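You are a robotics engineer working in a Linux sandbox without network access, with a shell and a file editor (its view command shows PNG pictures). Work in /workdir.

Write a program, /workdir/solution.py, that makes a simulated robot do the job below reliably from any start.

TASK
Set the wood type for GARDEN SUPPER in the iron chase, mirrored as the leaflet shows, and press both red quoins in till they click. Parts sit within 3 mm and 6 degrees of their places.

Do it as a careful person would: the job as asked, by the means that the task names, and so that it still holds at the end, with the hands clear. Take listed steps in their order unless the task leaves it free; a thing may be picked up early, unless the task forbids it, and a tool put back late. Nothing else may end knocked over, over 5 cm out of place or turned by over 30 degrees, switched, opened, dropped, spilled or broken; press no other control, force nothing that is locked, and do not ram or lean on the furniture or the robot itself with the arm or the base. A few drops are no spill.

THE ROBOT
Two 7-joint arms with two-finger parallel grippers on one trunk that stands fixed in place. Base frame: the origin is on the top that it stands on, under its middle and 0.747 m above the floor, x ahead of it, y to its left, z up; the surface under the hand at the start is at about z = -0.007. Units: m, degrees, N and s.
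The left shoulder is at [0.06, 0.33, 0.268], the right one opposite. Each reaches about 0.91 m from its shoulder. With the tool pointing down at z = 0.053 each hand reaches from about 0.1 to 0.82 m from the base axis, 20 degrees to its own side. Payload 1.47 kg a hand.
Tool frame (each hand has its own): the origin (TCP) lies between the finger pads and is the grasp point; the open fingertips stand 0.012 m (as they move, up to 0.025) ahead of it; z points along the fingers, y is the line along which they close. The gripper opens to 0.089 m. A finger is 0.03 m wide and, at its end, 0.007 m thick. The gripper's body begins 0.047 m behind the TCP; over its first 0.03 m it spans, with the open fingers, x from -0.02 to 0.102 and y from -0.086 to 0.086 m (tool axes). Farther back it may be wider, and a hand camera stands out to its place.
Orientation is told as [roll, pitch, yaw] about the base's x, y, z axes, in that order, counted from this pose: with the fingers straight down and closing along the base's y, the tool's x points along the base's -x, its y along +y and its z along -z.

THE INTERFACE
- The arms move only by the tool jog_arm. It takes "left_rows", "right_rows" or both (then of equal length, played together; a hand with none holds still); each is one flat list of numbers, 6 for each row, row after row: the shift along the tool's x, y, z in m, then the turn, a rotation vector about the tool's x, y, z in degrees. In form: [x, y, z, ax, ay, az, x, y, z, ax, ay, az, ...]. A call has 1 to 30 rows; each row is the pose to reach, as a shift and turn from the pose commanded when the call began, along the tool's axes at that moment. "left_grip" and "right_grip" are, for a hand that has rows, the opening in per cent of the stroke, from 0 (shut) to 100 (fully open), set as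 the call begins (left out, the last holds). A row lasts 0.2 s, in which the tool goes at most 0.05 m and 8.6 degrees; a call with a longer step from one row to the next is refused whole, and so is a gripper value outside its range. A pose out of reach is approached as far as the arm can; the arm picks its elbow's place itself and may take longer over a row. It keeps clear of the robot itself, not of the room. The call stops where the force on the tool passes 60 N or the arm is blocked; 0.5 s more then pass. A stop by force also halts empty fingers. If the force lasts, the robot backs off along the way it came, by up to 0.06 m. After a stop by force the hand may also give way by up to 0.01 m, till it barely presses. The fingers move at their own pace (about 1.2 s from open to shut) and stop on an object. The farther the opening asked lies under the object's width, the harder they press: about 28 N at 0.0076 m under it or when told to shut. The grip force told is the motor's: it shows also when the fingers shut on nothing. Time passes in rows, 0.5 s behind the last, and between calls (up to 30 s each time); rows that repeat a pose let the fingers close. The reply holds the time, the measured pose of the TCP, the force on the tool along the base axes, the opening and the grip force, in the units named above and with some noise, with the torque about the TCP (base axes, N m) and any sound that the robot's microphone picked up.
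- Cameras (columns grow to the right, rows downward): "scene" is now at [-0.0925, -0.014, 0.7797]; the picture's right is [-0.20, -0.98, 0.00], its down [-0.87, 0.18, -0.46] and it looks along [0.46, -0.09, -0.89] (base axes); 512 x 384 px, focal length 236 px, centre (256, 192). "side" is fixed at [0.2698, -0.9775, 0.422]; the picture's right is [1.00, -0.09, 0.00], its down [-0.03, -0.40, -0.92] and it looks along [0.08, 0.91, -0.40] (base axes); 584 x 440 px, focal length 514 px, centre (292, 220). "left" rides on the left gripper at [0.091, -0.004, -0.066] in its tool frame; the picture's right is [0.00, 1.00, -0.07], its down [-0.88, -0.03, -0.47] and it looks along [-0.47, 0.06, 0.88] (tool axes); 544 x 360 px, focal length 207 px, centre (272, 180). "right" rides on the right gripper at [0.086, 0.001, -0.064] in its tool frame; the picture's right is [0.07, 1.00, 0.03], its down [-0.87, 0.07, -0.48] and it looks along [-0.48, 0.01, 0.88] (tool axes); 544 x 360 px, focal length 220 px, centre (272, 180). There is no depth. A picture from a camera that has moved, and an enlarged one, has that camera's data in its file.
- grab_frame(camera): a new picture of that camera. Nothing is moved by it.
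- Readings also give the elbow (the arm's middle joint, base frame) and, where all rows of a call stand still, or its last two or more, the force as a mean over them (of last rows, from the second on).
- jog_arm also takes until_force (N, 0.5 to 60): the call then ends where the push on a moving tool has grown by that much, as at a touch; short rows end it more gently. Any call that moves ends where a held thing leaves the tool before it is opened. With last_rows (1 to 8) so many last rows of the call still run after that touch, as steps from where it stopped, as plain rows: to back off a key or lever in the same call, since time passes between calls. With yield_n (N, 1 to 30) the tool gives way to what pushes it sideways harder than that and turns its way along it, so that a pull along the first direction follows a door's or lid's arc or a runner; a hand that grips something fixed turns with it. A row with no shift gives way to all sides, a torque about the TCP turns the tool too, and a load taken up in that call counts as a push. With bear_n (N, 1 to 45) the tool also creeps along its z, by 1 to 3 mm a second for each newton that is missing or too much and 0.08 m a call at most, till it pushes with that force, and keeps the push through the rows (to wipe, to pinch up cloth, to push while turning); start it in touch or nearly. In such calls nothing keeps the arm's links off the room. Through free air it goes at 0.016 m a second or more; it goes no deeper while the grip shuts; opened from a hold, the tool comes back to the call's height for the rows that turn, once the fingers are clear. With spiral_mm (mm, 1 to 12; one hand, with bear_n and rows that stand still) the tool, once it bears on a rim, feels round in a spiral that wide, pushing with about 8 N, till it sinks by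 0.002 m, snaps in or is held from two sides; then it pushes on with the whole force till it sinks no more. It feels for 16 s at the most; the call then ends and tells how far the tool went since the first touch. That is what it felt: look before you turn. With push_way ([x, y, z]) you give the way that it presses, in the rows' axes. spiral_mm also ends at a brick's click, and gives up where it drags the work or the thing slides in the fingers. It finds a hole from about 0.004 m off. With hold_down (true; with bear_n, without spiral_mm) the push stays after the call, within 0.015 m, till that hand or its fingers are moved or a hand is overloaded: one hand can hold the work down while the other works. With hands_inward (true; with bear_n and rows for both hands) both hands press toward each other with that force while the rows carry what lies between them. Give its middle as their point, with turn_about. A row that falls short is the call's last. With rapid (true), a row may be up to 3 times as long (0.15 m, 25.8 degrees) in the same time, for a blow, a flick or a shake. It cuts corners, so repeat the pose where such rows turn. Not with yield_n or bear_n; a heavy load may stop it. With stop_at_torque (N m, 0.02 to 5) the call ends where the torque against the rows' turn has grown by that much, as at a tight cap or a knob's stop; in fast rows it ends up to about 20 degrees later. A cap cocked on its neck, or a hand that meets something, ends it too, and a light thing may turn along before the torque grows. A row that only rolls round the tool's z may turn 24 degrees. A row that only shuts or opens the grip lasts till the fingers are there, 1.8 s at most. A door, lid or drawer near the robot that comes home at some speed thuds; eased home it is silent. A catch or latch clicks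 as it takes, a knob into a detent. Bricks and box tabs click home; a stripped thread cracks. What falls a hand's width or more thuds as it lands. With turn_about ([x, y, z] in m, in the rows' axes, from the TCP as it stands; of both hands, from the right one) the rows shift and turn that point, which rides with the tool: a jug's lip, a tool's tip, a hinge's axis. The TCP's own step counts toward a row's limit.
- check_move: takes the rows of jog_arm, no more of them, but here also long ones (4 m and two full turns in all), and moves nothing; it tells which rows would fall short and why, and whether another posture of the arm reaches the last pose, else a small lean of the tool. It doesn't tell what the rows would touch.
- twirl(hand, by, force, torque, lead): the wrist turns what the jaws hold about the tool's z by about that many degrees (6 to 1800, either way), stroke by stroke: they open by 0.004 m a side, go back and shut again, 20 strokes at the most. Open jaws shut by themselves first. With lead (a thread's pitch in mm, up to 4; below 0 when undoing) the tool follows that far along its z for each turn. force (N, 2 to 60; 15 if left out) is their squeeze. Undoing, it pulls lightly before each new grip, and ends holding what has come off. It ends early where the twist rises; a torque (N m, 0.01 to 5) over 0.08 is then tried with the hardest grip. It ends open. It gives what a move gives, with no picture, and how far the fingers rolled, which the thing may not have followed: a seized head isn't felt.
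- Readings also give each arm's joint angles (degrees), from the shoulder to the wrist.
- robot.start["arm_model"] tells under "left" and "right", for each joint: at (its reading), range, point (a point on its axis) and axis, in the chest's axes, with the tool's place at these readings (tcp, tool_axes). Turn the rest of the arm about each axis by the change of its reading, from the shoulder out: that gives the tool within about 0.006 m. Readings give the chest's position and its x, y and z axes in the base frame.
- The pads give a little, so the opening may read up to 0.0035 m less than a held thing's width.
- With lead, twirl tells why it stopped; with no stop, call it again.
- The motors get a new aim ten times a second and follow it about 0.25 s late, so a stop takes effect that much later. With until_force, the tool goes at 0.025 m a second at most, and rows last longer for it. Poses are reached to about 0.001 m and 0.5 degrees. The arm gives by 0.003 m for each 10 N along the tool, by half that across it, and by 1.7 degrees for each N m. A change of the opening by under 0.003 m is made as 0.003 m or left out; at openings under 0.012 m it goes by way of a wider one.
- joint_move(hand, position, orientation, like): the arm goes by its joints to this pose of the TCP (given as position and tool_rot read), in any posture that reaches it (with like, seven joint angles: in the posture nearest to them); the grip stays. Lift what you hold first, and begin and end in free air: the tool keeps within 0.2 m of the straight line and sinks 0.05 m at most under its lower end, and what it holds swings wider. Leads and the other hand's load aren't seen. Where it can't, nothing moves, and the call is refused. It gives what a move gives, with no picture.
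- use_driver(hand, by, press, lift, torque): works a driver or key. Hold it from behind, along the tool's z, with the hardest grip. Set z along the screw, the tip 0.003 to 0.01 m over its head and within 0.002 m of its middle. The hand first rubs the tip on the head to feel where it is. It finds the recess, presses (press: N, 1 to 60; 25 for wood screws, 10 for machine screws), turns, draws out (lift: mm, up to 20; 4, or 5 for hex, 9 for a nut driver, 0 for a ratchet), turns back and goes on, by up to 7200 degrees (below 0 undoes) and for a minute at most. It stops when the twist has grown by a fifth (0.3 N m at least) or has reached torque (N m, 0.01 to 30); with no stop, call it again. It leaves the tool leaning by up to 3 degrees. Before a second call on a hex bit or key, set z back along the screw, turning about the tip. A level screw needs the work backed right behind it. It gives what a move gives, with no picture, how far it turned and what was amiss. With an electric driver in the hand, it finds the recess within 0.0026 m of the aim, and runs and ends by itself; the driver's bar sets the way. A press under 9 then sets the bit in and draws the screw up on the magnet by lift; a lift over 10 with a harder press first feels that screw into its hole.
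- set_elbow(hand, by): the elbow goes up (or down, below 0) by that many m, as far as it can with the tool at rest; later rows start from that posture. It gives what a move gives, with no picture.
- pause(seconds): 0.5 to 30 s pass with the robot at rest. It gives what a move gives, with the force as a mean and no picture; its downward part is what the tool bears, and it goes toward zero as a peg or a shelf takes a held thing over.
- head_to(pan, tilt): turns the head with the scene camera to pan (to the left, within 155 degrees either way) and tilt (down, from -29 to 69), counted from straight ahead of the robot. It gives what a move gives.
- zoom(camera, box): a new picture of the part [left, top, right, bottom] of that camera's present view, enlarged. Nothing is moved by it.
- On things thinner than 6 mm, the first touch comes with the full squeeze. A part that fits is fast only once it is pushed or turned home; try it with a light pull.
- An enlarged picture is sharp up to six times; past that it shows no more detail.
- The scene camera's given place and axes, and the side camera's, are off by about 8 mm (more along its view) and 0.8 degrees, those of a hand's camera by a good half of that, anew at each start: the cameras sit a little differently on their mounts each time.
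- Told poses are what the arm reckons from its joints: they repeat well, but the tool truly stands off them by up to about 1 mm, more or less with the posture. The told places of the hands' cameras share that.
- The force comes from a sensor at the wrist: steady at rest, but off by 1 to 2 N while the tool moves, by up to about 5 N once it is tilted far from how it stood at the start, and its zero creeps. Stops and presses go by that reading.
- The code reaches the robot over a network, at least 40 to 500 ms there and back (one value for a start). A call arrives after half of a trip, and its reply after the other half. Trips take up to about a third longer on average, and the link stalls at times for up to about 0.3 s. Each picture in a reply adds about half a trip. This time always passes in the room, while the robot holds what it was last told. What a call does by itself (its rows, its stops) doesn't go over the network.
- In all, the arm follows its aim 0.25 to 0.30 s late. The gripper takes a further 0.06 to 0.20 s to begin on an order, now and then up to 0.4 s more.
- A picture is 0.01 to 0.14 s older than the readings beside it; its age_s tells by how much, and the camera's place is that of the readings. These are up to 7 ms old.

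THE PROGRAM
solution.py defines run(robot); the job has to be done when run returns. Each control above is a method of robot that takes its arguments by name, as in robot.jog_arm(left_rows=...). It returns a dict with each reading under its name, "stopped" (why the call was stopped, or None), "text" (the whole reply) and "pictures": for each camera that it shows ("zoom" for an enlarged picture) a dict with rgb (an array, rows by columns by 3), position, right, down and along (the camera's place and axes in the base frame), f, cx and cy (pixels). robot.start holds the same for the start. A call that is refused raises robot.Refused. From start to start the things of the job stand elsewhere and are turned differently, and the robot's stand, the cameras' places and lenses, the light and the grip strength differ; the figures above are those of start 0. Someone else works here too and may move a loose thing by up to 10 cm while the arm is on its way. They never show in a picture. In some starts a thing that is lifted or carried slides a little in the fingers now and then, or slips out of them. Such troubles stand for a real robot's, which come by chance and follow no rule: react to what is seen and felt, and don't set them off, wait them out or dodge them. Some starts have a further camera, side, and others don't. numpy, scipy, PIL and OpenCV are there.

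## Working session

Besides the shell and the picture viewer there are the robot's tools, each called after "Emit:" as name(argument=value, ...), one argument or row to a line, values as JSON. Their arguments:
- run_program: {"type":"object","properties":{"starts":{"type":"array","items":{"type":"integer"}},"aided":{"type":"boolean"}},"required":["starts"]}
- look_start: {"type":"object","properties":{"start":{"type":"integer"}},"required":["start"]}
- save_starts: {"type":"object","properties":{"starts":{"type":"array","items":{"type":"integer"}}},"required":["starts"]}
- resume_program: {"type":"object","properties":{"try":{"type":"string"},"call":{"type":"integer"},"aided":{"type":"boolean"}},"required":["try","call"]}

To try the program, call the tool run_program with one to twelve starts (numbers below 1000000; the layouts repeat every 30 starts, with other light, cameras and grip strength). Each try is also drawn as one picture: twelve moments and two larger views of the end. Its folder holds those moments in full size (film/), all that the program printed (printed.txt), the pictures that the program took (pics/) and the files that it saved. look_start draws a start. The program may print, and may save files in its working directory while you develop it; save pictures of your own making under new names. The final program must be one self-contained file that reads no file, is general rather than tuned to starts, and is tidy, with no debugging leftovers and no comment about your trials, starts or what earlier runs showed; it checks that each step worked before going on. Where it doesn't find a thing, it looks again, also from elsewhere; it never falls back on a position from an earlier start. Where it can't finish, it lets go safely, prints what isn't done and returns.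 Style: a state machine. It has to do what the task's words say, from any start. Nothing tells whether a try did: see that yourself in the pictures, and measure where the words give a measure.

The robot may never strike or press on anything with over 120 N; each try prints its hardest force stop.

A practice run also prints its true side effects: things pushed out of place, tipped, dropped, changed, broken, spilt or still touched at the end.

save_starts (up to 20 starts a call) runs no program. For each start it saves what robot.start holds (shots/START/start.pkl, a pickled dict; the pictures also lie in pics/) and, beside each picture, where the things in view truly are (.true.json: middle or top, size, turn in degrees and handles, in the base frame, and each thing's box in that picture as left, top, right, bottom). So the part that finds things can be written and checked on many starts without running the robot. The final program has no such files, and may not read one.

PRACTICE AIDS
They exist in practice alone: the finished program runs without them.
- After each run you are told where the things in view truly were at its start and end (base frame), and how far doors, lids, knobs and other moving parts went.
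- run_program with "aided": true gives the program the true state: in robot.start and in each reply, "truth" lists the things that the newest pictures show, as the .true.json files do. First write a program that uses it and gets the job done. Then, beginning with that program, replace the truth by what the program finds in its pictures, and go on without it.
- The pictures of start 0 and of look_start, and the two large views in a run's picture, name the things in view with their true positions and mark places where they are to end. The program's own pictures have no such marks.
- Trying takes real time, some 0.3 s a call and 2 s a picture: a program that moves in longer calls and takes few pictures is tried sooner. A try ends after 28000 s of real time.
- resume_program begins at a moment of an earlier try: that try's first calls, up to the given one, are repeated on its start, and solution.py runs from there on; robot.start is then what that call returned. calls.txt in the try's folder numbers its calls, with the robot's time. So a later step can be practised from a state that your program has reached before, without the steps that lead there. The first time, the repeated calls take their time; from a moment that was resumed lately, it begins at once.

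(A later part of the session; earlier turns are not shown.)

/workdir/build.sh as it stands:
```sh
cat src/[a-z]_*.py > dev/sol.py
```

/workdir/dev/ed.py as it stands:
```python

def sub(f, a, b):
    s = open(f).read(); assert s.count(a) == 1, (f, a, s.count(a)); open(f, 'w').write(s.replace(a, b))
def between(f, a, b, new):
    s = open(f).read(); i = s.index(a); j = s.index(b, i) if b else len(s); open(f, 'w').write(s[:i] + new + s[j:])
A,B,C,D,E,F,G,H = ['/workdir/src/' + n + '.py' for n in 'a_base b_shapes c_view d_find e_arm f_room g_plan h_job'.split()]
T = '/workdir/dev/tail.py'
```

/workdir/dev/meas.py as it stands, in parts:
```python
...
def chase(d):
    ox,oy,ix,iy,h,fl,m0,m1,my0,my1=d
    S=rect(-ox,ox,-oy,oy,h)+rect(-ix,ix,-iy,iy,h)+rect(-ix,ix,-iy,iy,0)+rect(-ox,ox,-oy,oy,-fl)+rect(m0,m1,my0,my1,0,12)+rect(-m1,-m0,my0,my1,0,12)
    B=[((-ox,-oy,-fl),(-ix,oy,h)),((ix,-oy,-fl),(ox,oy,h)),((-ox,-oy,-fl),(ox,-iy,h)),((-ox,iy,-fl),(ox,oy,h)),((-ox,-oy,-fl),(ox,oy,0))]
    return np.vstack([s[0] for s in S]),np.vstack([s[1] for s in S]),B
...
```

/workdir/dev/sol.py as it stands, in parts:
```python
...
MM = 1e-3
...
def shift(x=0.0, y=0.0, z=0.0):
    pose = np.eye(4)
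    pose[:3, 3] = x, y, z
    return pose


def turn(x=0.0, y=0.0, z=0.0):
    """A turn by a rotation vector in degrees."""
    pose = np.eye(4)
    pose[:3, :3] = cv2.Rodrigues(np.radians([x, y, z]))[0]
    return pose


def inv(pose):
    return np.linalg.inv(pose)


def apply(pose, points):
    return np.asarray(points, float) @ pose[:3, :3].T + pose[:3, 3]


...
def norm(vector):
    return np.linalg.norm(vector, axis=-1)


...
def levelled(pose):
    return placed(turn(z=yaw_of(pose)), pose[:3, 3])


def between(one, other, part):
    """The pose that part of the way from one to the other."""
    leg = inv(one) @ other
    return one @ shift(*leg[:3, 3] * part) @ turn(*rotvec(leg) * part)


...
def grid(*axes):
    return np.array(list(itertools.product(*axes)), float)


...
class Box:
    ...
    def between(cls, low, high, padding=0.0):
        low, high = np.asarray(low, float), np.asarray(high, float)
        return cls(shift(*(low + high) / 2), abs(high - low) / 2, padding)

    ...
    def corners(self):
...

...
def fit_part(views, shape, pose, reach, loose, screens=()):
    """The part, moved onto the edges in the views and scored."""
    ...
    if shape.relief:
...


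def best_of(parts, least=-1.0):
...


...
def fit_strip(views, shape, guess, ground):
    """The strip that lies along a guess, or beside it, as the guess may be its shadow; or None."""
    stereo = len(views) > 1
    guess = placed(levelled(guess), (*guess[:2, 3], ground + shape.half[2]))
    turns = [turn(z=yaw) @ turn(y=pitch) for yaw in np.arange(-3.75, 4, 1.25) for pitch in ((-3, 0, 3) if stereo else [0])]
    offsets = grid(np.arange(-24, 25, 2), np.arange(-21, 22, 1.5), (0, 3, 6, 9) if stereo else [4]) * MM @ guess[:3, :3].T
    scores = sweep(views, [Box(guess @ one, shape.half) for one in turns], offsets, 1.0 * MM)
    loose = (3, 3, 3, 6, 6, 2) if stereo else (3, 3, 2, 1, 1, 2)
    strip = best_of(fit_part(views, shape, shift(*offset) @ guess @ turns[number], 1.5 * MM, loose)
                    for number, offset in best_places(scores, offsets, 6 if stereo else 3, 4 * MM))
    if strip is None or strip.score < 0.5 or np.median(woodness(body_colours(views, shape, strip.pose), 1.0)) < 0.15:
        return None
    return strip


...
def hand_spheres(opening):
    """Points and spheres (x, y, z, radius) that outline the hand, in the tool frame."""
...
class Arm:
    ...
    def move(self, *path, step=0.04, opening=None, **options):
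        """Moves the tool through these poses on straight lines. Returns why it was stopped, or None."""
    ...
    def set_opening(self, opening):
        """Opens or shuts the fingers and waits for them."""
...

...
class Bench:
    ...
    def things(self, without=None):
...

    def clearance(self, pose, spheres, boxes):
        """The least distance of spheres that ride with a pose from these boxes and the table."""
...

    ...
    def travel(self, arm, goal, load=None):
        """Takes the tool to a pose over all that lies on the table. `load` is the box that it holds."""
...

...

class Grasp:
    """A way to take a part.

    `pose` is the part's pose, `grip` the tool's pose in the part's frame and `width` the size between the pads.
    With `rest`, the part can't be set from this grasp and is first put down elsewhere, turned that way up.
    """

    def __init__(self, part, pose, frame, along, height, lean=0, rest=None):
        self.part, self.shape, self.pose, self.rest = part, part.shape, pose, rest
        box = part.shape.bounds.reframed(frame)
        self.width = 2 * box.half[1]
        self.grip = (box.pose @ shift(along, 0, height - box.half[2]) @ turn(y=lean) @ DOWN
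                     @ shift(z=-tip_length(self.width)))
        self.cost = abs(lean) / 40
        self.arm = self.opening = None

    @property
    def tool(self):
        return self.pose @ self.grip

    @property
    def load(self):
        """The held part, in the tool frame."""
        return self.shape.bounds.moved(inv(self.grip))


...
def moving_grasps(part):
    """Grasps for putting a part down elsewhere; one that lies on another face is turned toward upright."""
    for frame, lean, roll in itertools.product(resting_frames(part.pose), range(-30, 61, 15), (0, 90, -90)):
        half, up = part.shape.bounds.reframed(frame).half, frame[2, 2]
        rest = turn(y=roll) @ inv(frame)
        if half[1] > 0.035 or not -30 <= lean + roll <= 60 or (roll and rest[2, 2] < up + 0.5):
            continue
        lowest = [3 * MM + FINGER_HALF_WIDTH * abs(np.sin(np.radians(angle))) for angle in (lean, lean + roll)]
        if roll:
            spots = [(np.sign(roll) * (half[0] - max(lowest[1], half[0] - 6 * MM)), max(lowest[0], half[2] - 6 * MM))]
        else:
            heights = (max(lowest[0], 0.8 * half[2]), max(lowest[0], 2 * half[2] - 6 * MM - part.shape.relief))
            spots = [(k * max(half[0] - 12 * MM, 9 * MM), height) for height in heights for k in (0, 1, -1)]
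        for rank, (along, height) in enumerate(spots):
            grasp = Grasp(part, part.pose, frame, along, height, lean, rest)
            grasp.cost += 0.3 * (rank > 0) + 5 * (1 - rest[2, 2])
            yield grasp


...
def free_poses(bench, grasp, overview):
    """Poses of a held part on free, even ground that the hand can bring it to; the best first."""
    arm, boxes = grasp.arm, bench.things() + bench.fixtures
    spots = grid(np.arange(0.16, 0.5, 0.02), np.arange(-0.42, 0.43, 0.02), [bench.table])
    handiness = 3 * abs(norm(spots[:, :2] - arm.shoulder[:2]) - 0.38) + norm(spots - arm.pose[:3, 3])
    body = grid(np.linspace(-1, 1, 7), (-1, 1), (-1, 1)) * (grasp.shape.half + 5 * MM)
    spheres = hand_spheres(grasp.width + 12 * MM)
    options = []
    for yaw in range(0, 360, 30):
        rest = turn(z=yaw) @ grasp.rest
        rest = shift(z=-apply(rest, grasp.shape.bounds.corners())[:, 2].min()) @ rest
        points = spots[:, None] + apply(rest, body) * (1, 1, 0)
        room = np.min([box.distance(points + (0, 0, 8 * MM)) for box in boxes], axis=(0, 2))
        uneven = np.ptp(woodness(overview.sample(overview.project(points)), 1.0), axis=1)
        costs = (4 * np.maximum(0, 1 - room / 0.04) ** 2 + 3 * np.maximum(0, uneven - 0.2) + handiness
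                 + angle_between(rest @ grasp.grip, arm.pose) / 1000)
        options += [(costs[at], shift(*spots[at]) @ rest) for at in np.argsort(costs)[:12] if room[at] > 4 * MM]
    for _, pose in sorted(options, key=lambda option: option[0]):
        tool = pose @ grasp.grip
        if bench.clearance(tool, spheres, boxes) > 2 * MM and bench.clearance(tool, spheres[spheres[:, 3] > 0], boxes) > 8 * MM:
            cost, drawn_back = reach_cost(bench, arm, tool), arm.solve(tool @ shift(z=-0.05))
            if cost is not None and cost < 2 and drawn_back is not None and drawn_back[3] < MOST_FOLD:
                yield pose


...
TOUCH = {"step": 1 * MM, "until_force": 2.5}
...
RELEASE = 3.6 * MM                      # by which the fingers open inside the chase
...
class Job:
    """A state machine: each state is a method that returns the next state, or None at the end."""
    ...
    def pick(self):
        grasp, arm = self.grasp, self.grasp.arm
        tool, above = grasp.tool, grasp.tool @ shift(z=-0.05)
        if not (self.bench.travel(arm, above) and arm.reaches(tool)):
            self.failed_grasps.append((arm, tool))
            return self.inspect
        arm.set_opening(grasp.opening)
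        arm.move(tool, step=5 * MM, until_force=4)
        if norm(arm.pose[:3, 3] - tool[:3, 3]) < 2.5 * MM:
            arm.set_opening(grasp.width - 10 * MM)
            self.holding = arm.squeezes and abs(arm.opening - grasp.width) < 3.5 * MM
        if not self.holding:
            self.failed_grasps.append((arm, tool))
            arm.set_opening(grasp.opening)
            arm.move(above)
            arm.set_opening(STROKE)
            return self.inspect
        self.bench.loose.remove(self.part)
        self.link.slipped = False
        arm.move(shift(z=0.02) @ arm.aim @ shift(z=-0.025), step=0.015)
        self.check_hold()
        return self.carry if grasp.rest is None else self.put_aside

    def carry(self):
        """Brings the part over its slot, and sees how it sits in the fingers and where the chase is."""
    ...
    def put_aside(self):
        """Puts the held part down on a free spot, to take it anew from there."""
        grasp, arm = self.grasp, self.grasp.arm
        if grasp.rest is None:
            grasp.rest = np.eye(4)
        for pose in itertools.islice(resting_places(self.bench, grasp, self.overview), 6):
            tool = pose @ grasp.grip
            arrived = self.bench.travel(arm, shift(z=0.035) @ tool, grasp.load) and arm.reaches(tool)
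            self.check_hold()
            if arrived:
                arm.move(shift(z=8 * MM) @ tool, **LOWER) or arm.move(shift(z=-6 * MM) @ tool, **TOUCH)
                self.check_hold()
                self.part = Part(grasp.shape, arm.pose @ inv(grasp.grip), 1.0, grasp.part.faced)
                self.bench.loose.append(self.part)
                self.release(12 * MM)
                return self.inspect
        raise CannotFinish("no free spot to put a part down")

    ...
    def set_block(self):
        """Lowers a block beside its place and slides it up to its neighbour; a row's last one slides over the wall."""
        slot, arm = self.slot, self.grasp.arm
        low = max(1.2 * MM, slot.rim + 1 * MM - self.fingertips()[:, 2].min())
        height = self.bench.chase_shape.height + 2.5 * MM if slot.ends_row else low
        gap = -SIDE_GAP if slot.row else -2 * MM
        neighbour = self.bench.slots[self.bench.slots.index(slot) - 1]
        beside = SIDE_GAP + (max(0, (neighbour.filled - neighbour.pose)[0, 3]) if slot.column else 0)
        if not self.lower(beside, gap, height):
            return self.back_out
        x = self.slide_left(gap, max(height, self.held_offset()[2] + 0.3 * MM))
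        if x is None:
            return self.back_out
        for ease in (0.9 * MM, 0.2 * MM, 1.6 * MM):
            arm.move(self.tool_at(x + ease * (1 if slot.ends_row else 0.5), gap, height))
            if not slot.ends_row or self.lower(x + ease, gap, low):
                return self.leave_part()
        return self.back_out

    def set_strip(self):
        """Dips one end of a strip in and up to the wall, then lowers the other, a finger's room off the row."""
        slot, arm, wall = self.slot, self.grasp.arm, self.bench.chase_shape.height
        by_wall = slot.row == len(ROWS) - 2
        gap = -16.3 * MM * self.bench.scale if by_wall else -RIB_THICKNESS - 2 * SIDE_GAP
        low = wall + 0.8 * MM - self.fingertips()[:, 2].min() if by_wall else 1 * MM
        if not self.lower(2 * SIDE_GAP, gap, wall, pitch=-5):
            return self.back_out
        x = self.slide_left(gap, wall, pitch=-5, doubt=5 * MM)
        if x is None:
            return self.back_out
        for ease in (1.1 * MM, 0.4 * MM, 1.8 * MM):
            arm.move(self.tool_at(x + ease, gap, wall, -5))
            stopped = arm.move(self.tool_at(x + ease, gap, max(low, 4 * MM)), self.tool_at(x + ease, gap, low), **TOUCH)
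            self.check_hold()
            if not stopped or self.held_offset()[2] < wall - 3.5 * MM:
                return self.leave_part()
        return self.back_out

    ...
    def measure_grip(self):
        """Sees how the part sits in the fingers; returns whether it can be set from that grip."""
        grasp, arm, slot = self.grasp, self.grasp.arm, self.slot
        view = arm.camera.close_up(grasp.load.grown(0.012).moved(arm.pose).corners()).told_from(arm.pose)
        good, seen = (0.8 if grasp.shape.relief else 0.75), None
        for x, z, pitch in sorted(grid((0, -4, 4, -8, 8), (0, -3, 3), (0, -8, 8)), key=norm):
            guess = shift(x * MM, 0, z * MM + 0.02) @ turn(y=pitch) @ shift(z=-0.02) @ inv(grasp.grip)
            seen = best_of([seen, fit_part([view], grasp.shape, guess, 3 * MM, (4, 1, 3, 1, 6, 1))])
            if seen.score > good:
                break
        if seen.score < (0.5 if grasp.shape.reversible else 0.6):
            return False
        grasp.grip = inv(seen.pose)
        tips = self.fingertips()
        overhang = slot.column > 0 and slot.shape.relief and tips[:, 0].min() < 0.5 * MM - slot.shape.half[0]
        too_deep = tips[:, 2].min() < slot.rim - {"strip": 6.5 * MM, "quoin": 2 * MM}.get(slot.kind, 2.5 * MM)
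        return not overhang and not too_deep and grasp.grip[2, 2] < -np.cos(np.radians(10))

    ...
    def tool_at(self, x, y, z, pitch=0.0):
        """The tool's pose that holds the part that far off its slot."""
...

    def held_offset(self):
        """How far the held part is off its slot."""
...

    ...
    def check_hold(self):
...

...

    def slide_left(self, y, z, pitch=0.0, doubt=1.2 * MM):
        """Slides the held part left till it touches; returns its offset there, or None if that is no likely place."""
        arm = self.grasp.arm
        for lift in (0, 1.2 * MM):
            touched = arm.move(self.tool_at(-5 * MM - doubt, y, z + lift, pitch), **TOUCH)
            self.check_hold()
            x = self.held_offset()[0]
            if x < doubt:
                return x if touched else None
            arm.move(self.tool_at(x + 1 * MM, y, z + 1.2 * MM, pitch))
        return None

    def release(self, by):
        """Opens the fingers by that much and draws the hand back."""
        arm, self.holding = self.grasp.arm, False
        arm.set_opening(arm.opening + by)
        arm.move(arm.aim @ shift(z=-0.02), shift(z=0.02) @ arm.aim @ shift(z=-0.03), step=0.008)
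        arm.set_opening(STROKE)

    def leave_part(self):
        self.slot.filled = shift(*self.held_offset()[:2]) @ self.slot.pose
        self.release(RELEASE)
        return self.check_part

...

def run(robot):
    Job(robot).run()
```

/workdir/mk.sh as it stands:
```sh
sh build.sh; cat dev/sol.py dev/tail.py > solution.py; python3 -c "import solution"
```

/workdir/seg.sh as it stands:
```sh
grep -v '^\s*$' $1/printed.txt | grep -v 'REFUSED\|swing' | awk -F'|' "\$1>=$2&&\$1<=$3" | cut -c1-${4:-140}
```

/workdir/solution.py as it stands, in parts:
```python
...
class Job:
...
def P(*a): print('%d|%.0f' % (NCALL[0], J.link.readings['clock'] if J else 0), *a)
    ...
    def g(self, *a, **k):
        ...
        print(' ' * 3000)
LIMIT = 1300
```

View /tmp/m.png

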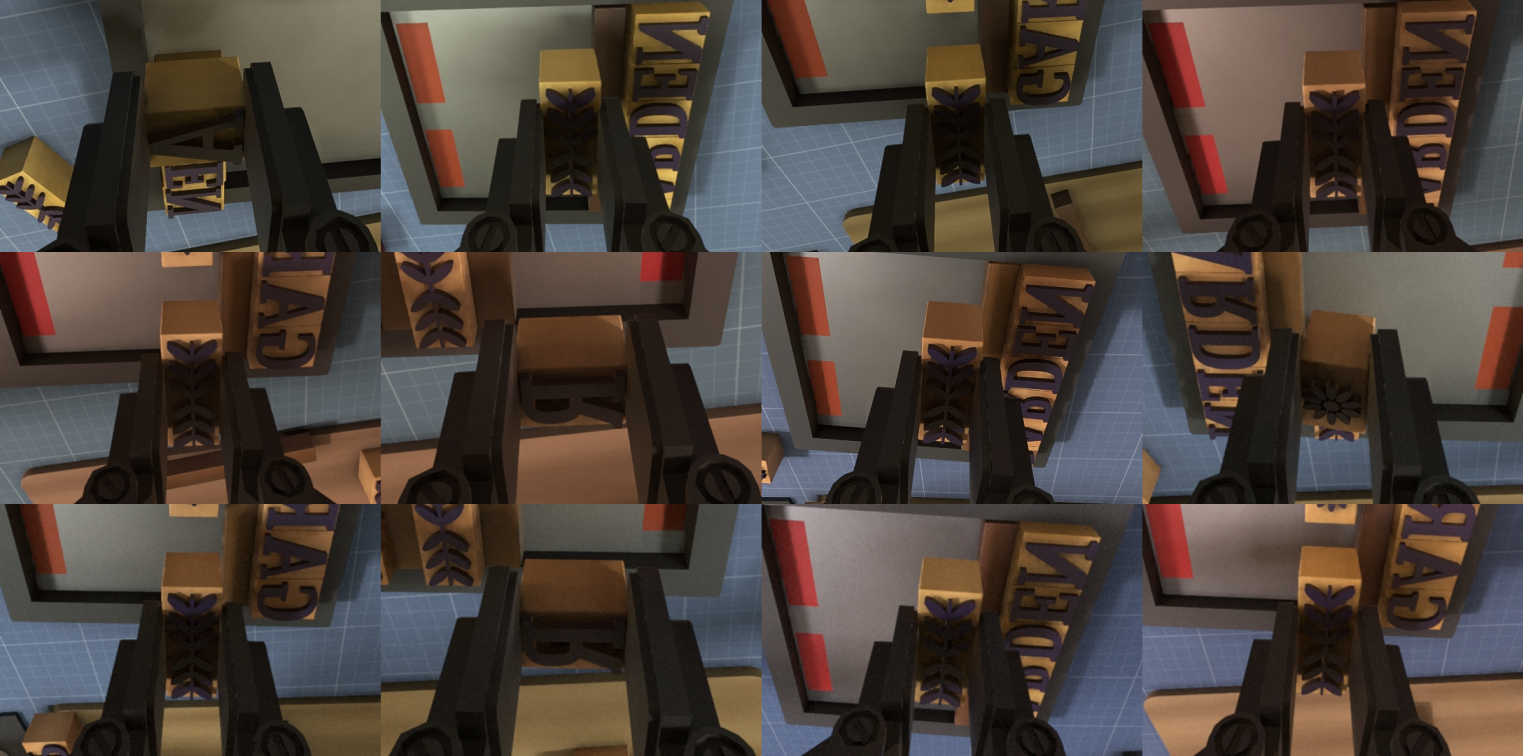

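```bash
cd /workdir; grep -E '^ *41[3-9]\b' runs/020_start16/calls.txt | cut -c1-420; grep -h 'slide True' runs/020*/printed.txt | sed 's/[][]/ /g' | awk '{print $4}' | sort -n | awk '{a[NR]=$1} END{for(i=0;i<=10;i++) printf "%s ", a[int(1+i*(NR-1)/10)]; print NR}';  grep -h 'slide True' runs/020*/printed.txt | sed 's/[][]/ /g' | awk '{print $7}' | sort -n | awk '{a[NR]=$1} END{for(i=0;i<=10;i++) printf "%s ", a[int(1+i*(NR-1)/10)]; print NR}'; sh seg.sh runs/020_start16 430 450
```

```text
413 748.1 s zoom
414 751.4 s jog_arm
415 753.0 s jog_arm
416 753.8 s jog_arm
417 755.1 s jog_arm
418 755.9 s jog_arm
419 757.3 s jog_arm
-3.9 -2.7 -2.1 -1.8 -1.6 -1.2 -1.1 -0.9 -0.7 -0.3 0.4 107
-1. 0.2 0.6 0.8 1. 1.1 1.2 1.3 1.5 1.7 2.2 107
432|774 LOOK R (row 5, place 1) -> R 0.87 [441 261   9] yaw-90 tilt0
438|788   pick left cost 0.8 lean 0 open 7.0 w 28.8/28.8 -> carry
441|791   grip True score 0.75 45 [ 1.4 -0.2 -0.3] [ 0.   0.9 -0. ] tip 12.4 at 8 1
442|791   chase True [321.3  90.8   1.3] -96.56 share 0.99
444|798   slide True [-1.3 -3.7  1.3] [-0.3 -0.5 -0.6]
445|798   leave [-1.3 -3.7  1.3] [-0.6 -0.6 -0.6]
449|804   sits R True 0.81 [-0.1 -3.5  0. ] [ 0.   0.  -0.5]
```

```bash
cd /workdir; cat > /tmp/e.py <<'E'
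import sys; sys.path.insert(0,'/workdir/dev')
from ed import *
sub(D,'''    if strip is None or strip.score < 0.5 or''','''    if strip and stereo:
        on_edge = shift(z=-1 * MM) @ strip.pose @ turn(x=90)
        strip = best_of([fit_part(views, shape, on_edge, 2 * MM, loose)], strip.score + 0.1) or strip
    if strip is None or strip.score < 0.5 or''')
sub(G,'''class Grasp:''','''TIPPING = 48                            # degrees at which a strip falls from its narrow side onto its broad one


class Grasp:''')
sub(G,'''        else:
            heights = (max''','''        elif part.kind == "strip":
            rest = turn(x=TIPPING * (abs(up) < 0.5)) @ rest
            spots = [(k * 20 * MM, max(lowest[0], 2 * half[2] - 5 * MM)) for k in (0, 1, -1, 2, -2)]
        else:
            heights = (max''')
sub(G,'''    spheres = hand_spheres(grasp.width + 12 * MM)
''','''    spheres = hand_spheres(grasp.width + 12 * MM)
    spheres[:, 3] += np.where(spheres[:, 3] > 0, 8 * MM, 2 * MM)
''')
sub(G,'''        rest = shift(z=-apply(rest, grasp.shape.bounds.corners())[:, 2].min()) @ rest
''','''        hand = apply(rest @ grasp.grip, spheres[:, :3])[:, 2] - spheres[:, 3] - 0.1 * MM
        rest = shift(z=-min(*hand, *apply(rest, grasp.shape.bounds.corners())[:, 2])) @ rest
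''')
sub(G,"if bench.clearance(tool, spheres, boxes) > 2 * MM and bench.clearance(tool, spheres[spheres[:, 3] > 0], boxes) > 8 * MM:","if bench.clearance(tool, spheres, boxes) > 0:")
sub(G,"arm, boxes = grasp.arm, bench.things() + bench.fixtures","arm, boxes = grasp.arm, bench.things() + bench.fixtures + bench.clutter")
sub(G,"spots = grid(np.arange(0.16, 0.5, 0.02), np.arange(-0.42, 0.43, 0.02), [bench.table])","spots = grid(np.arange(0.16, 0.5, 0.02), bench.chase[1, 3] + np.arange(-0.34, 0.35, 0.02), [bench.table])")
sub(H,'''        self.bench.loose.remove(self.part)
        self.link.slipped = False
''','''        if self.part.kind == "strip" and abs(arm.opening - grasp.width) > 1.2 * MM:
            grasp.rest = turn(x=TIPPING * (arm.opening < grasp.width)) @ inv(levelled(grasp.pose)) @ grasp.pose
        self.bench.loose.remove(self.part)
        self.link.slipped = False
''')
sub(H,"arm.move(shift(z=-6 * MM) @ tool, **TOUCH)","arm.move(shift(z=-20 * MM) @ tool, **TOUCH)")
sub(H,"self.release(12 * MM)",'''self.release(RELEASE if grasp.shape.kind == "strip" else 12 * MM)''')
between(H,"        good, seen = (0.8 if","        grasp.grip = inv(seen.pose)",'''        meant, fits = inv(grasp.grip), []
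        for x, z, pitch in sorted(grid((0, -4, 4, -8, 8), (0, -3, 3), (0, -8, 8)), key=norm):
            guess = shift(x * MM, 0, z * MM + 0.02) @ turn(y=pitch) @ shift(z=-0.02) @ meant
            fits.append(fit_part([view], grasp.shape, guess, 3 * MM, (4, 1, 3, 1, 6, 1)))
            if fits[-1].score > 0.78:
                break
        seen = max(fits, key=lambda fit: fit.score - 0.012 * norm((fit.pose - meant)[:3, 3]) / MM)
        if seen.score < 0.5:
            return False
''')
between(H,"    def slide_left","    def release",'''    def slide_left(self, y, z, pitch=0.0, doubt=1.5 * MM):
        """Slides the held part left till it touches, once more and higher if that comes early; returns its offset."""
        arm = self.grasp.arm
        for lift in (0, 1.2 * MM):
            if lift:
                arm.move(self.tool_at(self.held_offset()[0] + 1 * MM, y, z + lift, pitch))
            arm.move(self.tool_at(-4 * MM - doubt, y, z + lift, pitch), **TOUCH)
            self.check_hold()
            if self.held_offset()[0] < doubt:
                break
        return self.held_offset()[0]

''')
sub(H,'''+ 0.3 * MM))
        if x is None:
            return self.back_out
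''','''+ 0.3 * MM))
''')
sub(H,'''doubt=5 * MM)
        if x is None:
            return self.back_out
''','''doubt=4 * MM)
''')
sub(H,'''        self.slot.filled = shift(*self.held_offset()[:2]) @ self.slot.pose
''','''        x, y, _ = self.held_offset()
        self.slot.filled = shift(max(x, -2 * MM), y) @ self.slot.pose
''')
sub(T,"def run(robot):",'''DROPS = 0
def harness(robot):
    rng = np.random.default_rng(int(abs(robot.start['left_position'][0]) * 1e4) + int(robot.start['pictures']['scene']['rgb'].sum() % 1000))
    plan = set(rng.choice(20, DROPS, replace=False).tolist()); edge = [bool(DROPS)]; carry = Job.carry
    def f(s):
        i = s.bench.slots.index(s.slot); g = s.grasp; arm = g.arm
        if s.slot.kind == 'strip' and edge[0]:
            edge[0] = False; g.rest = turn(x=75)
            for pose in itertools.islice(free_poses(s.bench, g, s.overview), 6):
                if s.bench.travel(arm, pose @ g.grip, g.load): break
        elif i in plan:
            plan.remove(i)
            pose = s.bench.chase @ shift(*rng.uniform(-.07, .07, 2), .036 + g.shape.half[2]) @ turn(z=rng.uniform(-60, 60)) @ turn(*rng.uniform(-12, 12, 2)) @ g.grip
            s.bench.travel(arm, shift(z=.012) @ pose, g.load)
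        else: return carry(s)
        P('  DROP', s.slot, (inv(s.bench.chase) @ arm.pose)[:3, 3] * 1e3); arm.set_opening(arm.opening + .012); raise Slipped
    f.__name__ = 'carry'; Job.carry = f
def run(robot):
    harness(robot)''')
E
python3 /tmp/e.py; sh mk.sh; sed -i 's/^DROPS = 0/DROPS = 4/; s/^LIMIT = 1300/LIMIT = 1700/' solution.py; python3 -m pyflakes dev/sol.py 2>&1 | head; python3 -c "import solution"
```

```text
python3.13: No module named pyflakes
```

Emit:
run_program(
  starts=[4,6,10,14,18,20,25,28],
  aided=true,
)

```text
start 4: the program ran to its end; ended at 232 s after 110 calls; force stops 0; side effects: none; picture: runs/021_start4/film.png
truly, at the start (base frame, m): iron chase middle [0.31, -0.004, 0.0], turned -88.0 degrees; letter g block middle [0.306, 0.237, 0.007], turned -59.0 degrees; letter a block middle [0.135, -0.064, 0.002], turned -12.0 degrees; letter r block middle [0.175, 0.344, 0.007], turned 59.0 degrees; letter d block middle [0.337, 0.118, 0.002], turned 96.0 degrees; letter e block middle [0.245, -0.304, 0.007], turned 128.0 degrees; letter n block middle [0.224, 0.147, 0.002], turned 144.0 degrees; spacing strip middle [0.297, -0.245, 0.002], turned -55.0 degrees; leaf block middle [0.292, 0.437, 0.007], turned -83.0 degrees; daisy block middle [0.475, -0.024, 0.002], turned -168.0 degrees; leaf block middle [0.392, 0.407, 0.007], turned 61.0 degrees; spacing strip middle [0.386, -0.331, 0.002], turned -94.0 degrees; letter s block middle [0.357, 0.257, 0.007], turned 139.0 degrees; letter u block middle [0.068, 0.202, 0.002], turned -107.0 degrees; letter p block middle [0.343, 0.349, 0.007], turned -91.0 degrees; letter p block middle [0.197, 0.402, 0.007], turned -11.0 degrees
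truly, at the end (base frame, m): iron chase middle [0.31, -0.004, 0.0], turned -88.0 degrees; letter g block middle [0.306, 0.237, 0.007], turned -59.0 degrees; letter a block middle [0.135, -0.064, 0.002], turned -12.0 degrees; letter r block middle [0.175, 0.344, 0.007], turned 59.0 degrees; letter d block middle [0.337, 0.118, 0.002], turned 96.0 degrees; letter e block middle [0.289, -0.059, 0.013], turned -72.0 degrees; letter n block middle [0.362, 0.056, 0.011], turned -88.0 degrees; spacing strip middle [0.297, -0.245, 0.002], turned -55.0 degrees; leaf block middle [0.292, 0.437, 0.007], turned -83.0 degrees; daisy block middle [0.475, -0.024, 0.002], turned -168.0 degrees; leaf block middle [0.392, 0.407, 0.007], turned 61.0 degrees; spacing strip middle [0.386, -0.331, 0.002], turned -94.0 degrees; letter s block middle [0.357, 0.257, 0.007], turned 139.0 degrees; letter u block middle [0.068, 0.202, 0.002], turned -107.0 degrees; letter p block middle [0.343, 0.349, 0.007], turned -91.0 degrees; letter p block middle [0.197, 0.402, 0.007], turned -11.0 degrees

start 6: the program ran to its end; ended at 155 s after 79 calls; force stops 0; side effects: none; picture: runs/021_start6/film.png
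truly, at the start (base frame, m): iron chase middle [0.34, 0.071, 0.005], turned -92.0 degrees; letter g block middle [0.17, 0.127, 0.007], turned -153.0 degrees; letter a block middle [0.392, 0.301, 0.013], turned -82.0 degrees; letter r block middle [0.27, -0.232, 0.013], turned -108.0 degrees; letter d block middle [0.264, 0.226, 0.013], turned -69.0 degrees; letter e block middle [0.32, 0.421, 0.013], turned 119.0 degrees; letter n block middle [0.427, 0.246, 0.013], turned 56.0 degrees; spacing strip middle [0.354, -0.186, 0.008], turned 77.0 degrees; leaf block middle [0.259, 0.305, 0.013], turned -180.0 degrees; daisy block middle [0.134, 0.0, 0.007], turned 126.0 degrees; leaf block middle [0.491, 0.101, 0.007], turned 47.0 degrees; spacing strip middle [0.389, -0.058, 0.002], turned 178.0 degrees; letter s block middle [0.166, -0.306, 0.013], turned -126.0 degrees; letter u block middle [0.356, 0.443, 0.013], turned -143.0 degrees; letter p block middle [0.183, -0.075, 0.011], turned 50.0 degrees; letter p block middle [0.117, 0.099, 0.007], turned -74.0 degrees
truly, at the end (base frame, m): iron chase middle [0.34, 0.071, 0.005], turned -92.0 degrees; letter g block middle [0.17, 0.127, 0.007], turned -153.0 degrees; letter a block middle [0.392, 0.301, 0.013], turned -82.0 degrees; letter r block middle [0.27, -0.232, 0.013], turned -108.0 degrees; letter d block middle [0.264, 0.226, 0.013], turned -69.0 degrees; letter e block middle [0.32, 0.421, 0.013], turned 119.0 degrees; letter n block middle [0.392, 0.123, 0.016], turned -93.0 degrees; spacing strip middle [0.354, -0.186, 0.008], turned 77.0 degrees; leaf block middle [0.259, 0.305, 0.013], turned -180.0 degrees; daisy block middle [0.134, 0.0, 0.007], turned 126.0 degrees; leaf block middle [0.491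, 0.101, 0.007], turned 47.0 degrees; spacing strip middle [0.389, -0.058, 0.002], turned 178.0 degrees; letter s block middle [0.166, -0.306, 0.013], turned -126.0 degrees; letter u block middle [0.356, 0.443, 0.013], turned -143.0 degrees; letter p block middle [0.183, -0.075, 0.011], turned 50.0 degrees; letter p block middle [0.117, 0.099, 0.007], turned -74.0 degrees

start 10: the program ran to its end; ended at 305 s after 136 calls; force stops 0; side effects: none; picture: runs/021_start10/film.png
truly, at the start (base frame, m): iron chase middle [0.304, 0.088, 0.002], turned -95.0 degrees; letter g block middle [0.155, 0.023, 0.004], turned -103.0 degrees; letter a block middle [0.477, -0.011, 0.004], turned -98.0 degrees; letter r block middle [0.174, 0.199, 0.004], turned -81.0 degrees; letter d block middle [0.228, 0.265, 0.01], turned 38.0 degrees; letter e block middle [0.17, -0.044, 0.004], turned 152.0 degrees; letter n block middle [-0.008, 0.143, 0.004], turned -100.0 degrees; spacing strip middle [0.337, -0.156, 0.004], turned -50.0 degrees; leaf block middle [0.489, 0.126, 0.004], turned 97.0 degrees; daisy block middle [0.44, 0.056, 0.004], turned -123.0 degrees; leaf block middle [0.253, 0.452, 0.01], turned 33.0 degrees; spacing strip middle [0.454, -0.249, 0.004], turned -84.0 degrees; letter s block middle [0.339, 0.381, 0.01], turned 122.0 degrees; letter u block middle [0.193, 0.402, 0.01], turned 20.0 degrees; letter p block middle [0.276, -0.352, 0.004], turned -154.0 degrees; letter p block middle [0.352, 0.335, 0.01], turned 7.0 degrees
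truly, at the end (base frame, m): iron chase middle [0.304, 0.088, 0.002], turned -95.0 degrees; letter g block middle [0.155, 0.023, 0.004], turned -103.0 degrees; letter a block middle [0.477, -0.011, 0.004], turned -98.0 degrees; letter r block middle [0.174, 0.199, 0.004], turned -81.0 degrees; letter d block middle [0.228, 0.265, 0.01], turned 38.0 degrees; letter e block middle [0.17, -0.044, 0.004], turned 152.0 degrees; letter n block middle [-0.008, 0.143, 0.004], turned -100.0 degrees; spacing strip middle [0.337, -0.156, 0.004], turned -50.0 degrees; leaf block middle [0.489, 0.126, 0.004], turned 97.0 degrees; daisy block middle [0.44, 0.056, 0.004], turned -123.0 degrees; leaf block middle [0.253, 0.452, 0.01], turned 33.0 degrees; spacing strip middle [0.454, -0.249, 0.004], turned -84.0 degrees; letter s block middle [0.339, 0.381, 0.01], turned 122.0 degrees; letter u block middle [0.193, 0.402, 0.01], turned 20.0 degrees; letter p block middle [0.276, -0.352, 0.004], turned -154.0 degrees; letter p block middle [0.352, 0.335, 0.01], turned 7.0 degrees

start 14: the program ran to its end; ended at 141 s after 73 calls; force stops 0; side effects: none; picture: runs/021_start14/film.png
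truly, at the start (base frame, m): iron chase middle [0.326, -0.019, 0.006], turned -81.0 degrees; letter g block middle [0.136, 0.067, 0.008], turned -34.0 degrees; letter a block middle [0.438, 0.319, 0.014], turned 27.0 degrees; letter r block middle [0.353, 0.333, 0.014], turned 53.0 degrees; letter d block middle [0.403, 0.361, 0.014], turned -32.0 degrees; letter e block middle [0.344, 0.286, 0.014], turned -8.0 degrees; letter n block middle [0.482, 0.334, 0.014], turned -99.0 degrees; spacing strip middle [0.378, -0.222, 0.009], turned 97.0 degrees; leaf block middle [0.182, 0.232, 0.014], turned -72.0 degrees; daisy block middle [0.3, -0.364, 0.014], turned -152.0 degrees; leaf block middle [0.465, 0.117, 0.008], turned 101.0 degrees; spacing strip middle [0.187, -0.06, 0.003], turned -85.0 degrees; letter s block middle [0.502, -0.268, 0.014], turned -161.0 degrees; letter u block middle [0.415, -0.18, 0.014], turned -8.0 degrees; letter p block middle [0.237, 0.326, 0.014], turned 59.0 degrees; letter p block middle [0.087, 0.005, 0.008], turned -37.0 degrees
truly, at the end (base frame, m): iron chase middle [0.326, -0.019, 0.006], turned -81.0 degrees; letter g block middle [0.136, 0.067, 0.008], turned -34.0 degrees; letter a block middle [0.438, 0.319, 0.014], turned 27.0 degrees; letter r block middle [0.353, 0.333, 0.014], turned 53.0 degrees; letter d block middle [0.403, 0.361, 0.014], turned -32.0 degrees; letter e block middle [0.344, 0.286, 0.014], turned -8.0 degrees; letter n block middle [0.324, 0.021, 0.016], turned -50.0 degrees; spacing strip middle [0.378, -0.222, 0.009], turned 97.0 degrees; leaf block middle [0.182, 0.232, 0.014], turned -72.0 degrees; daisy block middle [0.3, -0.364, 0.014], turned -152.0 degrees; leaf block middle [0.465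, 0.117, 0.008], turned 101.0 degrees; spacing strip middle [0.187, -0.06, 0.003], turned -85.0 degrees; letter s block middle [0.502, -0.268, 0.014], turned -161.0 degrees; letter u block middle [0.415, -0.18, 0.014], turned -8.0 degrees; letter p block middle [0.237, 0.326, 0.014], turned 59.0 degrees; letter p block middle [0.087, 0.005, 0.008], turned -37.0 degrees

start 18: the program ran to its end; ended at 134 s after 58 calls; force stops 0; side effects: none; picture: runs/021_start18/film.png
truly, at the start (base frame, m): iron chase middle [0.32, -0.078, 0.006], turned -100.0 degrees; letter g block middle [0.188, 0.076, 0.015], turned 50.0 degrees; letter a block middle [0.259, 0.277, 0.015], turned 4.0 degrees; letter r block middle [0.289, -0.307, 0.015], turned -70.0 degrees; letter d block middle [0.224, -0.477, 0.015], turned -104.0 degrees; letter e block middle [0.469, -0.181, 0.008], turned -36.0 degrees; letter n block middle [0.134, 0.226, 0.008], turned -154.0 degrees; spacing strip middle [0.361, -0.328, 0.009], turned 72.0 degrees; leaf block middle [0.435, 0.249, 0.015], turned -160.0 degrees; daisy block middle [0.382, 0.119, 0.015], turned 12.0 degrees; leaf block middle [0.427, -0.361, 0.015], turned 171.0 degrees; spacing strip middle [0.171, -0.375, 0.003], turned 90.0 degrees; letter s block middle [0.358, 0.189, 0.015], turned 21.0 degrees; letter u block middle [0.206, 0.262, 0.015], turned -142.0 degrees; letter p block middle [0.252, 0.108, 0.015], turned -110.0 degrees; letter p block middle [0.479, -0.064, 0.008], turned 148.0 degrees
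truly, at the end (base frame, m): iron chase middle [0.32, -0.078, 0.006], turned -100.0 degrees; letter g block middle [0.188, 0.076, 0.015], turned 50.0 degrees; letter a block middle [0.259, 0.277, 0.015], turned 4.0 degrees; letter r block middle [0.289, -0.307, 0.015], turned -70.0 degrees; letter d block middle [0.224, -0.477, 0.015], turned -104.0 degrees; letter e block middle [0.469, -0.181, 0.008], turned -36.0 degrees; letter n block middle [0.134, 0.226, 0.008], turned -154.0 degrees; spacing strip middle [0.361, -0.328, 0.009], turned 72.0 degrees; leaf block middle [0.435, 0.249, 0.015], turned -160.0 degrees; daisy block middle [0.382, 0.119, 0.015], turned 12.0 degrees; leaf block middle [0.427, -0.361, 0.015], turned 171.0 degrees; spacing strip middle [0.171, -0.375, 0.003], turned 90.0 degrees; letter s block middle [0.358, 0.189, 0.015], turned 21.0 degrees; letter u block middle [0.206, 0.262, 0.015], turned -142.0 degrees; letter p block middle [0.252, 0.108, 0.015], turned -110.0 degrees; letter p block middle [0.479, -0.064, 0.008], turned 148.0 degrees

start 20: the program ran to its end; ended at 217 s after 99 calls; force stops 0; side effects: none; picture: runs/021_start20/film.png
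truly, at the start (base frame, m): iron chase middle [0.322, -0.125, 0.006], turned -75.0 degrees; letter g block middle [0.41, 0.219, 0.014], turned -155.0 degrees; letter a block middle [0.464, -0.477, 0.014], turned 155.0 degrees; letter r block middle [0.149, -0.224, 0.008], turned 94.0 degrees; letter d block middle [0.194, 0.214, 0.014], turned 39.0 degrees; letter e block middle [0.099, -0.448, 0.008], turned -18.0 degrees; letter n block middle [0.358, -0.266, 0.008], turned 108.0 degrees; spacing strip middle [0.379, -0.381, 0.008], turned -127.0 degrees; leaf block middle [0.462, -0.076, 0.008], turned 73.0 degrees; daisy block middle [0.367, 0.099, 0.014], turned -161.0 degrees; leaf block middle [0.189, 0.147, 0.014], turned -88.0 degrees; spacing strip middle [0.535, -0.418, 0.008], turned -103.0 degrees; letter s block middle [0.347, -0.517, 0.014], turned -22.0 degrees; letter u block middle [0.362, 0.176, 0.014], turned -146.0 degrees; letter p block middle [0.462, -0.379, 0.014], turned -129.0 degrees; letter p block middle [0.319, 0.215, 0.014], turned -69.0 degrees
truly, at the end (base frame, m): iron chase middle [0.322, -0.125, 0.006], turned -75.0 degrees; letter g block middle [0.41, 0.219, 0.014], turned -155.0 degrees; letter a block middle [0.464, -0.477, 0.014], turned 155.0 degrees; letter r block middle [0.149, -0.224, 0.008], turned 94.0 degrees; letter d block middle [0.194, 0.214, 0.014], turned 39.0 degrees; letter e block middle [0.099, -0.448, 0.008], turned -18.0 degrees; letter n block middle [0.36, -0.052, 0.017], turned -75.0 degrees; spacing strip middle [0.379, -0.381, 0.008], turned -127.0 degrees; leaf block middle [0.462, -0.076, 0.008], turned 73.0 degrees; daisy block middle [0.367, 0.099, 0.014], turned -161.0 degrees;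 leaf block middle [0.189, 0.147, 0.014], turned -88.0 degrees; spacing strip middle [0.535, -0.418, 0.008], turned -103.0 degrees; letter s block middle [0.347, -0.517, 0.014], turned -22.0 degrees; letter u block middle [0.362, 0.176, 0.014], turned -146.0 degrees; letter p block middle [0.462, -0.379, 0.014], turned -129.0 degrees; letter p block middle [0.319, 0.215, 0.014], turned -69.0 degrees

start 25: the program ran to its end; ended at 139 s after 58 calls; force stops 0; side effects: none; picture: runs/021_start25/film.png
truly, at the start (base frame, m): iron chase middle [0.295, -0.136, 0.003], turned -97.0 degrees; letter g block middle [0.477, -0.043, 0.012], turned -38.0 degrees; letter a block middle [0.445, -0.251, 0.005], turned -168.0 degrees; letter r block middle [0.238, 0.056, 0.012], turned 180.0 degrees; letter d block middle [0.518, -0.003, 0.012], turned 27.0 degrees; letter e block middle [0.502, -0.242, 0.005], turned -125.0 degrees; letter n block middle [0.085, -0.16, 0.005], turned 172.0 degrees; spacing strip middle [0.351, -0.417, 0.006], turned 82.0 degrees; leaf block middle [0.176, -0.543, 0.012], turned 125.0 degrees; daisy block middle [0.409, 0.071, 0.012], turned 113.0 degrees; leaf block middle [0.42, 0.151, 0.012], turned 98.0 degrees; spacing strip middle [0.342, -0.273, 0.0], turned 173.0 degrees; letter s block middle [0.417, -0.468, 0.012], turned 50.0 degrees; letter u block middle [0.287, -0.388, 0.012], turned -15.0 degrees; letter p block middle [0.537, 0.15, 0.012], turned 175.0 degrees; letter p block middle [0.244, 0.155, 0.012], turned -142.0 degrees
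truly, at the end (base frame, m): iron chase middle [0.295, -0.136, 0.003], turned -97.0 degrees; letter g block middle [0.477, -0.043, 0.012], turned -38.0 degrees; letter a block middle [0.445, -0.251, 0.005], turned -168.0 degrees; letter r block middle [0.238, 0.056, 0.012], turned 180.0 degrees; letter d block middle [0.518, -0.003, 0.012], turned 27.0 degrees; letter e block middle [0.502, -0.242, 0.005], turned -125.0 degrees; letter n block middle [0.085, -0.16, 0.005], turned 172.0 degrees; spacing strip middle [0.351, -0.417, 0.006], turned 82.0 degrees; leaf block middle [0.176, -0.543, 0.012], turned 125.0 degrees; daisy block middle [0.409, 0.071, 0.012], turned 113.0 degrees; leaf block middle [0.42, 0.151, 0.012], turned 98.0 degrees; spacing strip middle [0.342, -0.273, 0.0], turned 173.0 degrees; letter s block middle [0.417, -0.468, 0.012], turned 50.0 degrees; letter u block middle [0.287, -0.388, 0.012], turned -15.0 degrees; letter p block middle [0.537, 0.15, 0.012], turned 175.0 degrees; letter p block middle [0.244, 0.155, 0.012], turned -142.0 degrees

start 28: the program ran to its end; ended at 201 s after 92 calls; force stops 0; side effects: none; picture: runs/021_start28/film.png
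truly, at the start (base frame, m): iron chase middle [0.321, -0.006, 0.005], turned -91.0 degrees; letter g block middle [0.381, 0.297, 0.014], turned 130.0 degrees; letter a block middle [0.195, -0.147, 0.008], turned -21.0 degrees; letter r block middle [0.149, 0.093, 0.008], turned -97.0 degrees; letter d block middle [0.084, 0.222, 0.008], turned -108.0 degrees; letter e block middle [0.255, -0.397, 0.014], turned -113.0 degrees; letter n block middle [0.458, -0.049, 0.008], turned -53.0 degrees; spacing strip middle [0.381, -0.265, 0.008], turned -173.0 degrees; leaf block middle [0.465, -0.116, 0.008], turned 70.0 degrees; daisy block middle [0.289, 0.131, 0.008], turned 96.0 degrees; leaf block middle [0.495, 0.074, 0.008], turned 139.0 degrees; spacing strip middle [0.309, -0.432, 0.006], turned -158.0 degrees; letter s block middle [0.246, 0.308, 0.014], turned 26.0 degrees; letter u block middle [0.146, 0.03, 0.008], turned -119.0 degrees; letter p block middle [0.528, -0.105, 0.008], turned -178.0 degrees; letter p block middle [0.361, 0.246, 0.014], turned 115.0 degrees
truly, at the end (base frame, m): iron chase middle [0.321, -0.006, 0.005], turned -91.0 degrees; letter g block middle [0.381, 0.297, 0.014], turned 130.0 degrees; letter a block middle [0.195, -0.147, 0.008], turned -21.0 degrees; letter r block middle [0.149, 0.093, 0.008], turned -97.0 degrees; letter d block middle [0.084, 0.222, 0.008], turned -108.0 degrees; letter e block middle [0.255, -0.397, 0.014], turned -113.0 degrees; letter n block middle [0.377, 0.053, 0.017], turned -92.0 degrees; spacing strip middle [0.381, -0.265, 0.008], turned -173.0 degrees; leaf block middle [0.465, -0.116, 0.008], turned 70.0 degrees; daisy block middle [0.289, 0.131, 0.008], turned 96.0 degrees; leaf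 block middle [0.495, 0.074, 0.008], turned 139.0 degrees; spacing strip middle [0.309, -0.432, 0.006], turned -158.0 degrees; letter s block middle [0.246, 0.308, 0.014], turned 26.0 degrees; letter u block middle [0.146, 0.03, 0.008], turned -119.0 degrees; letter p block middle [0.528, -0.105, 0.008], turned -178.0 degrees; letter p block middle [0.361, 0.246, 0.014], turned 115.0 degrees
```

```bash
cd /workdir; for s in 4 6 10 14 18 20 25 28; do echo == $s; grep -v '^\s*$' runs/021_start$s/printed.txt | grep -v 'SHORT\|REFUSED\|survey\|\^\^\|~~' | tail -8 | cut -c1-170; done
```

```text
== 4
  File "solution.py", line 1735, in inspect
    self.grasp = moving_grasp(bench, part, self.failed_grasps)
  File "solution.py", line 1581, in moving_grasp
    return next(iter(feasible_grasps(bench, part, moving_grasps(part), None, failed)), None)
  File "solution.py", line 1567, in feasible_grasps
    poses = [tool, tool @ shift(z=-0.05)] + [bench.chase @ slot.pose @ grasp.grip] * (grasp.rest is None)
AttributeError: 'NoneType' object has no attribute 'pose'
real 390 cpu 91 set 1
== 6
  File "solution.py", line 1590, in choose_grasp
    return moving_grasp(bench, part, failed)
  File "solution.py", line 1581, in moving_grasp
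    return next(iter(feasible_grasps(bench, part, moving_grasps(part), None, failed)), None)
  File "solution.py", line 1567, in feasible_grasps
    poses = [tool, tool @ shift(z=-0.05)] + [bench.chase @ slot.pose @ grasp.grip] * (grasp.rest is None)
AttributeError: 'NoneType' object has no attribute 'pose'
real 312 cpu 71 set 1
== 10
  File "solution.py", line 1590, in choose_grasp
    return moving_grasp(bench, part, failed)
  File "solution.py", line 1581, in moving_grasp
    return next(iter(feasible_grasps(bench, part, moving_grasps(part), None, failed)), None)
  File "solution.py", line 1567, in feasible_grasps
    poses = [tool, tool @ shift(z=-0.05)] + [bench.chase @ slot.pose @ grasp.grip] * (grasp.rest is None)
AttributeError: 'NoneType' object has no attribute 'pose'
real 454 cpu 99 set 0
== 14
  File "solution.py", line 1735, in inspect
    self.grasp = moving_grasp(bench, part, self.failed_grasps)
  File "solution.py", line 1581, in moving_grasp
    return next(iter(feasible_grasps(bench, part, moving_grasps(part), None, failed)), None)
  File "solution.py", line 1567, in feasible_grasps
    poses = [tool, tool @ shift(z=-0.05)] + [bench.chase @ slot.pose @ grasp.grip] * (grasp.rest is None)
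AttributeError: 'NoneType' object has no attribute 'pose'
real 303 cpu 71 set 0
== 18
  File "solution.py", line 1590, in choose_grasp
    return moving_grasp(bench, part, failed)
  File "solution.py", line 1581, in moving_grasp
    return next(iter(feasible_grasps(bench, part, moving_grasps(part), None, failed)), None)
  File "solution.py", line 1567, in feasible_grasps
    poses = [tool, tool @ shift(z=-0.05)] + [bench.chase @ slot.pose @ grasp.grip] * (grasp.rest is None)
AttributeError: 'NoneType' object has no attribute 'pose'
real 283 cpu 64 set 0
== 20
  File "solution.py", line 1735, in inspect
    self.grasp = moving_grasp(bench, part, self.failed_grasps)
  File "solution.py", line 1581, in moving_grasp
    return next(iter(feasible_grasps(bench, part, moving_grasps(part), None, failed)), None)
  File "solution.py", line 1567, in feasible_grasps
    poses = [tool, tool @ shift(z=-0.05)] + [bench.chase @ slot.pose @ grasp.grip] * (grasp.rest is None)
AttributeError: 'NoneType' object has no attribute 'pose'
real 366 cpu 76 set 1
== 25
  File "solution.py", line 1590, in choose_grasp
    return moving_grasp(bench, part, failed)
  File "solution.py", line 1581, in moving_grasp
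    return next(iter(feasible_grasps(bench, part, moving_grasps(part), None, failed)), None)
  File "solution.py", line 1567, in feasible_grasps
    poses = [tool, tool @ shift(z=-0.05)] + [bench.chase @ slot.pose @ grasp.grip] * (grasp.rest is None)
AttributeError: 'NoneType' object has no attribute 'pose'
real 295 cpu 66 set 0
== 28
  File "solution.py", line 1590, in choose_grasp
    return moving_grasp(bench, part, failed)
  File "solution.py", line 1581, in moving_grasp
    return next(iter(feasible_grasps(bench, part, moving_grasps(part), None, failed)), None)
  File "solution.py", line 1567, in feasible_grasps
    poses = [tool, tool @ shift(z=-0.05)] + [bench.chase @ slot.pose @ grasp.grip] * (grasp.rest is None)
AttributeError: 'NoneType' object has no attribute 'pose'
real 350 cpu 73 set 1
```

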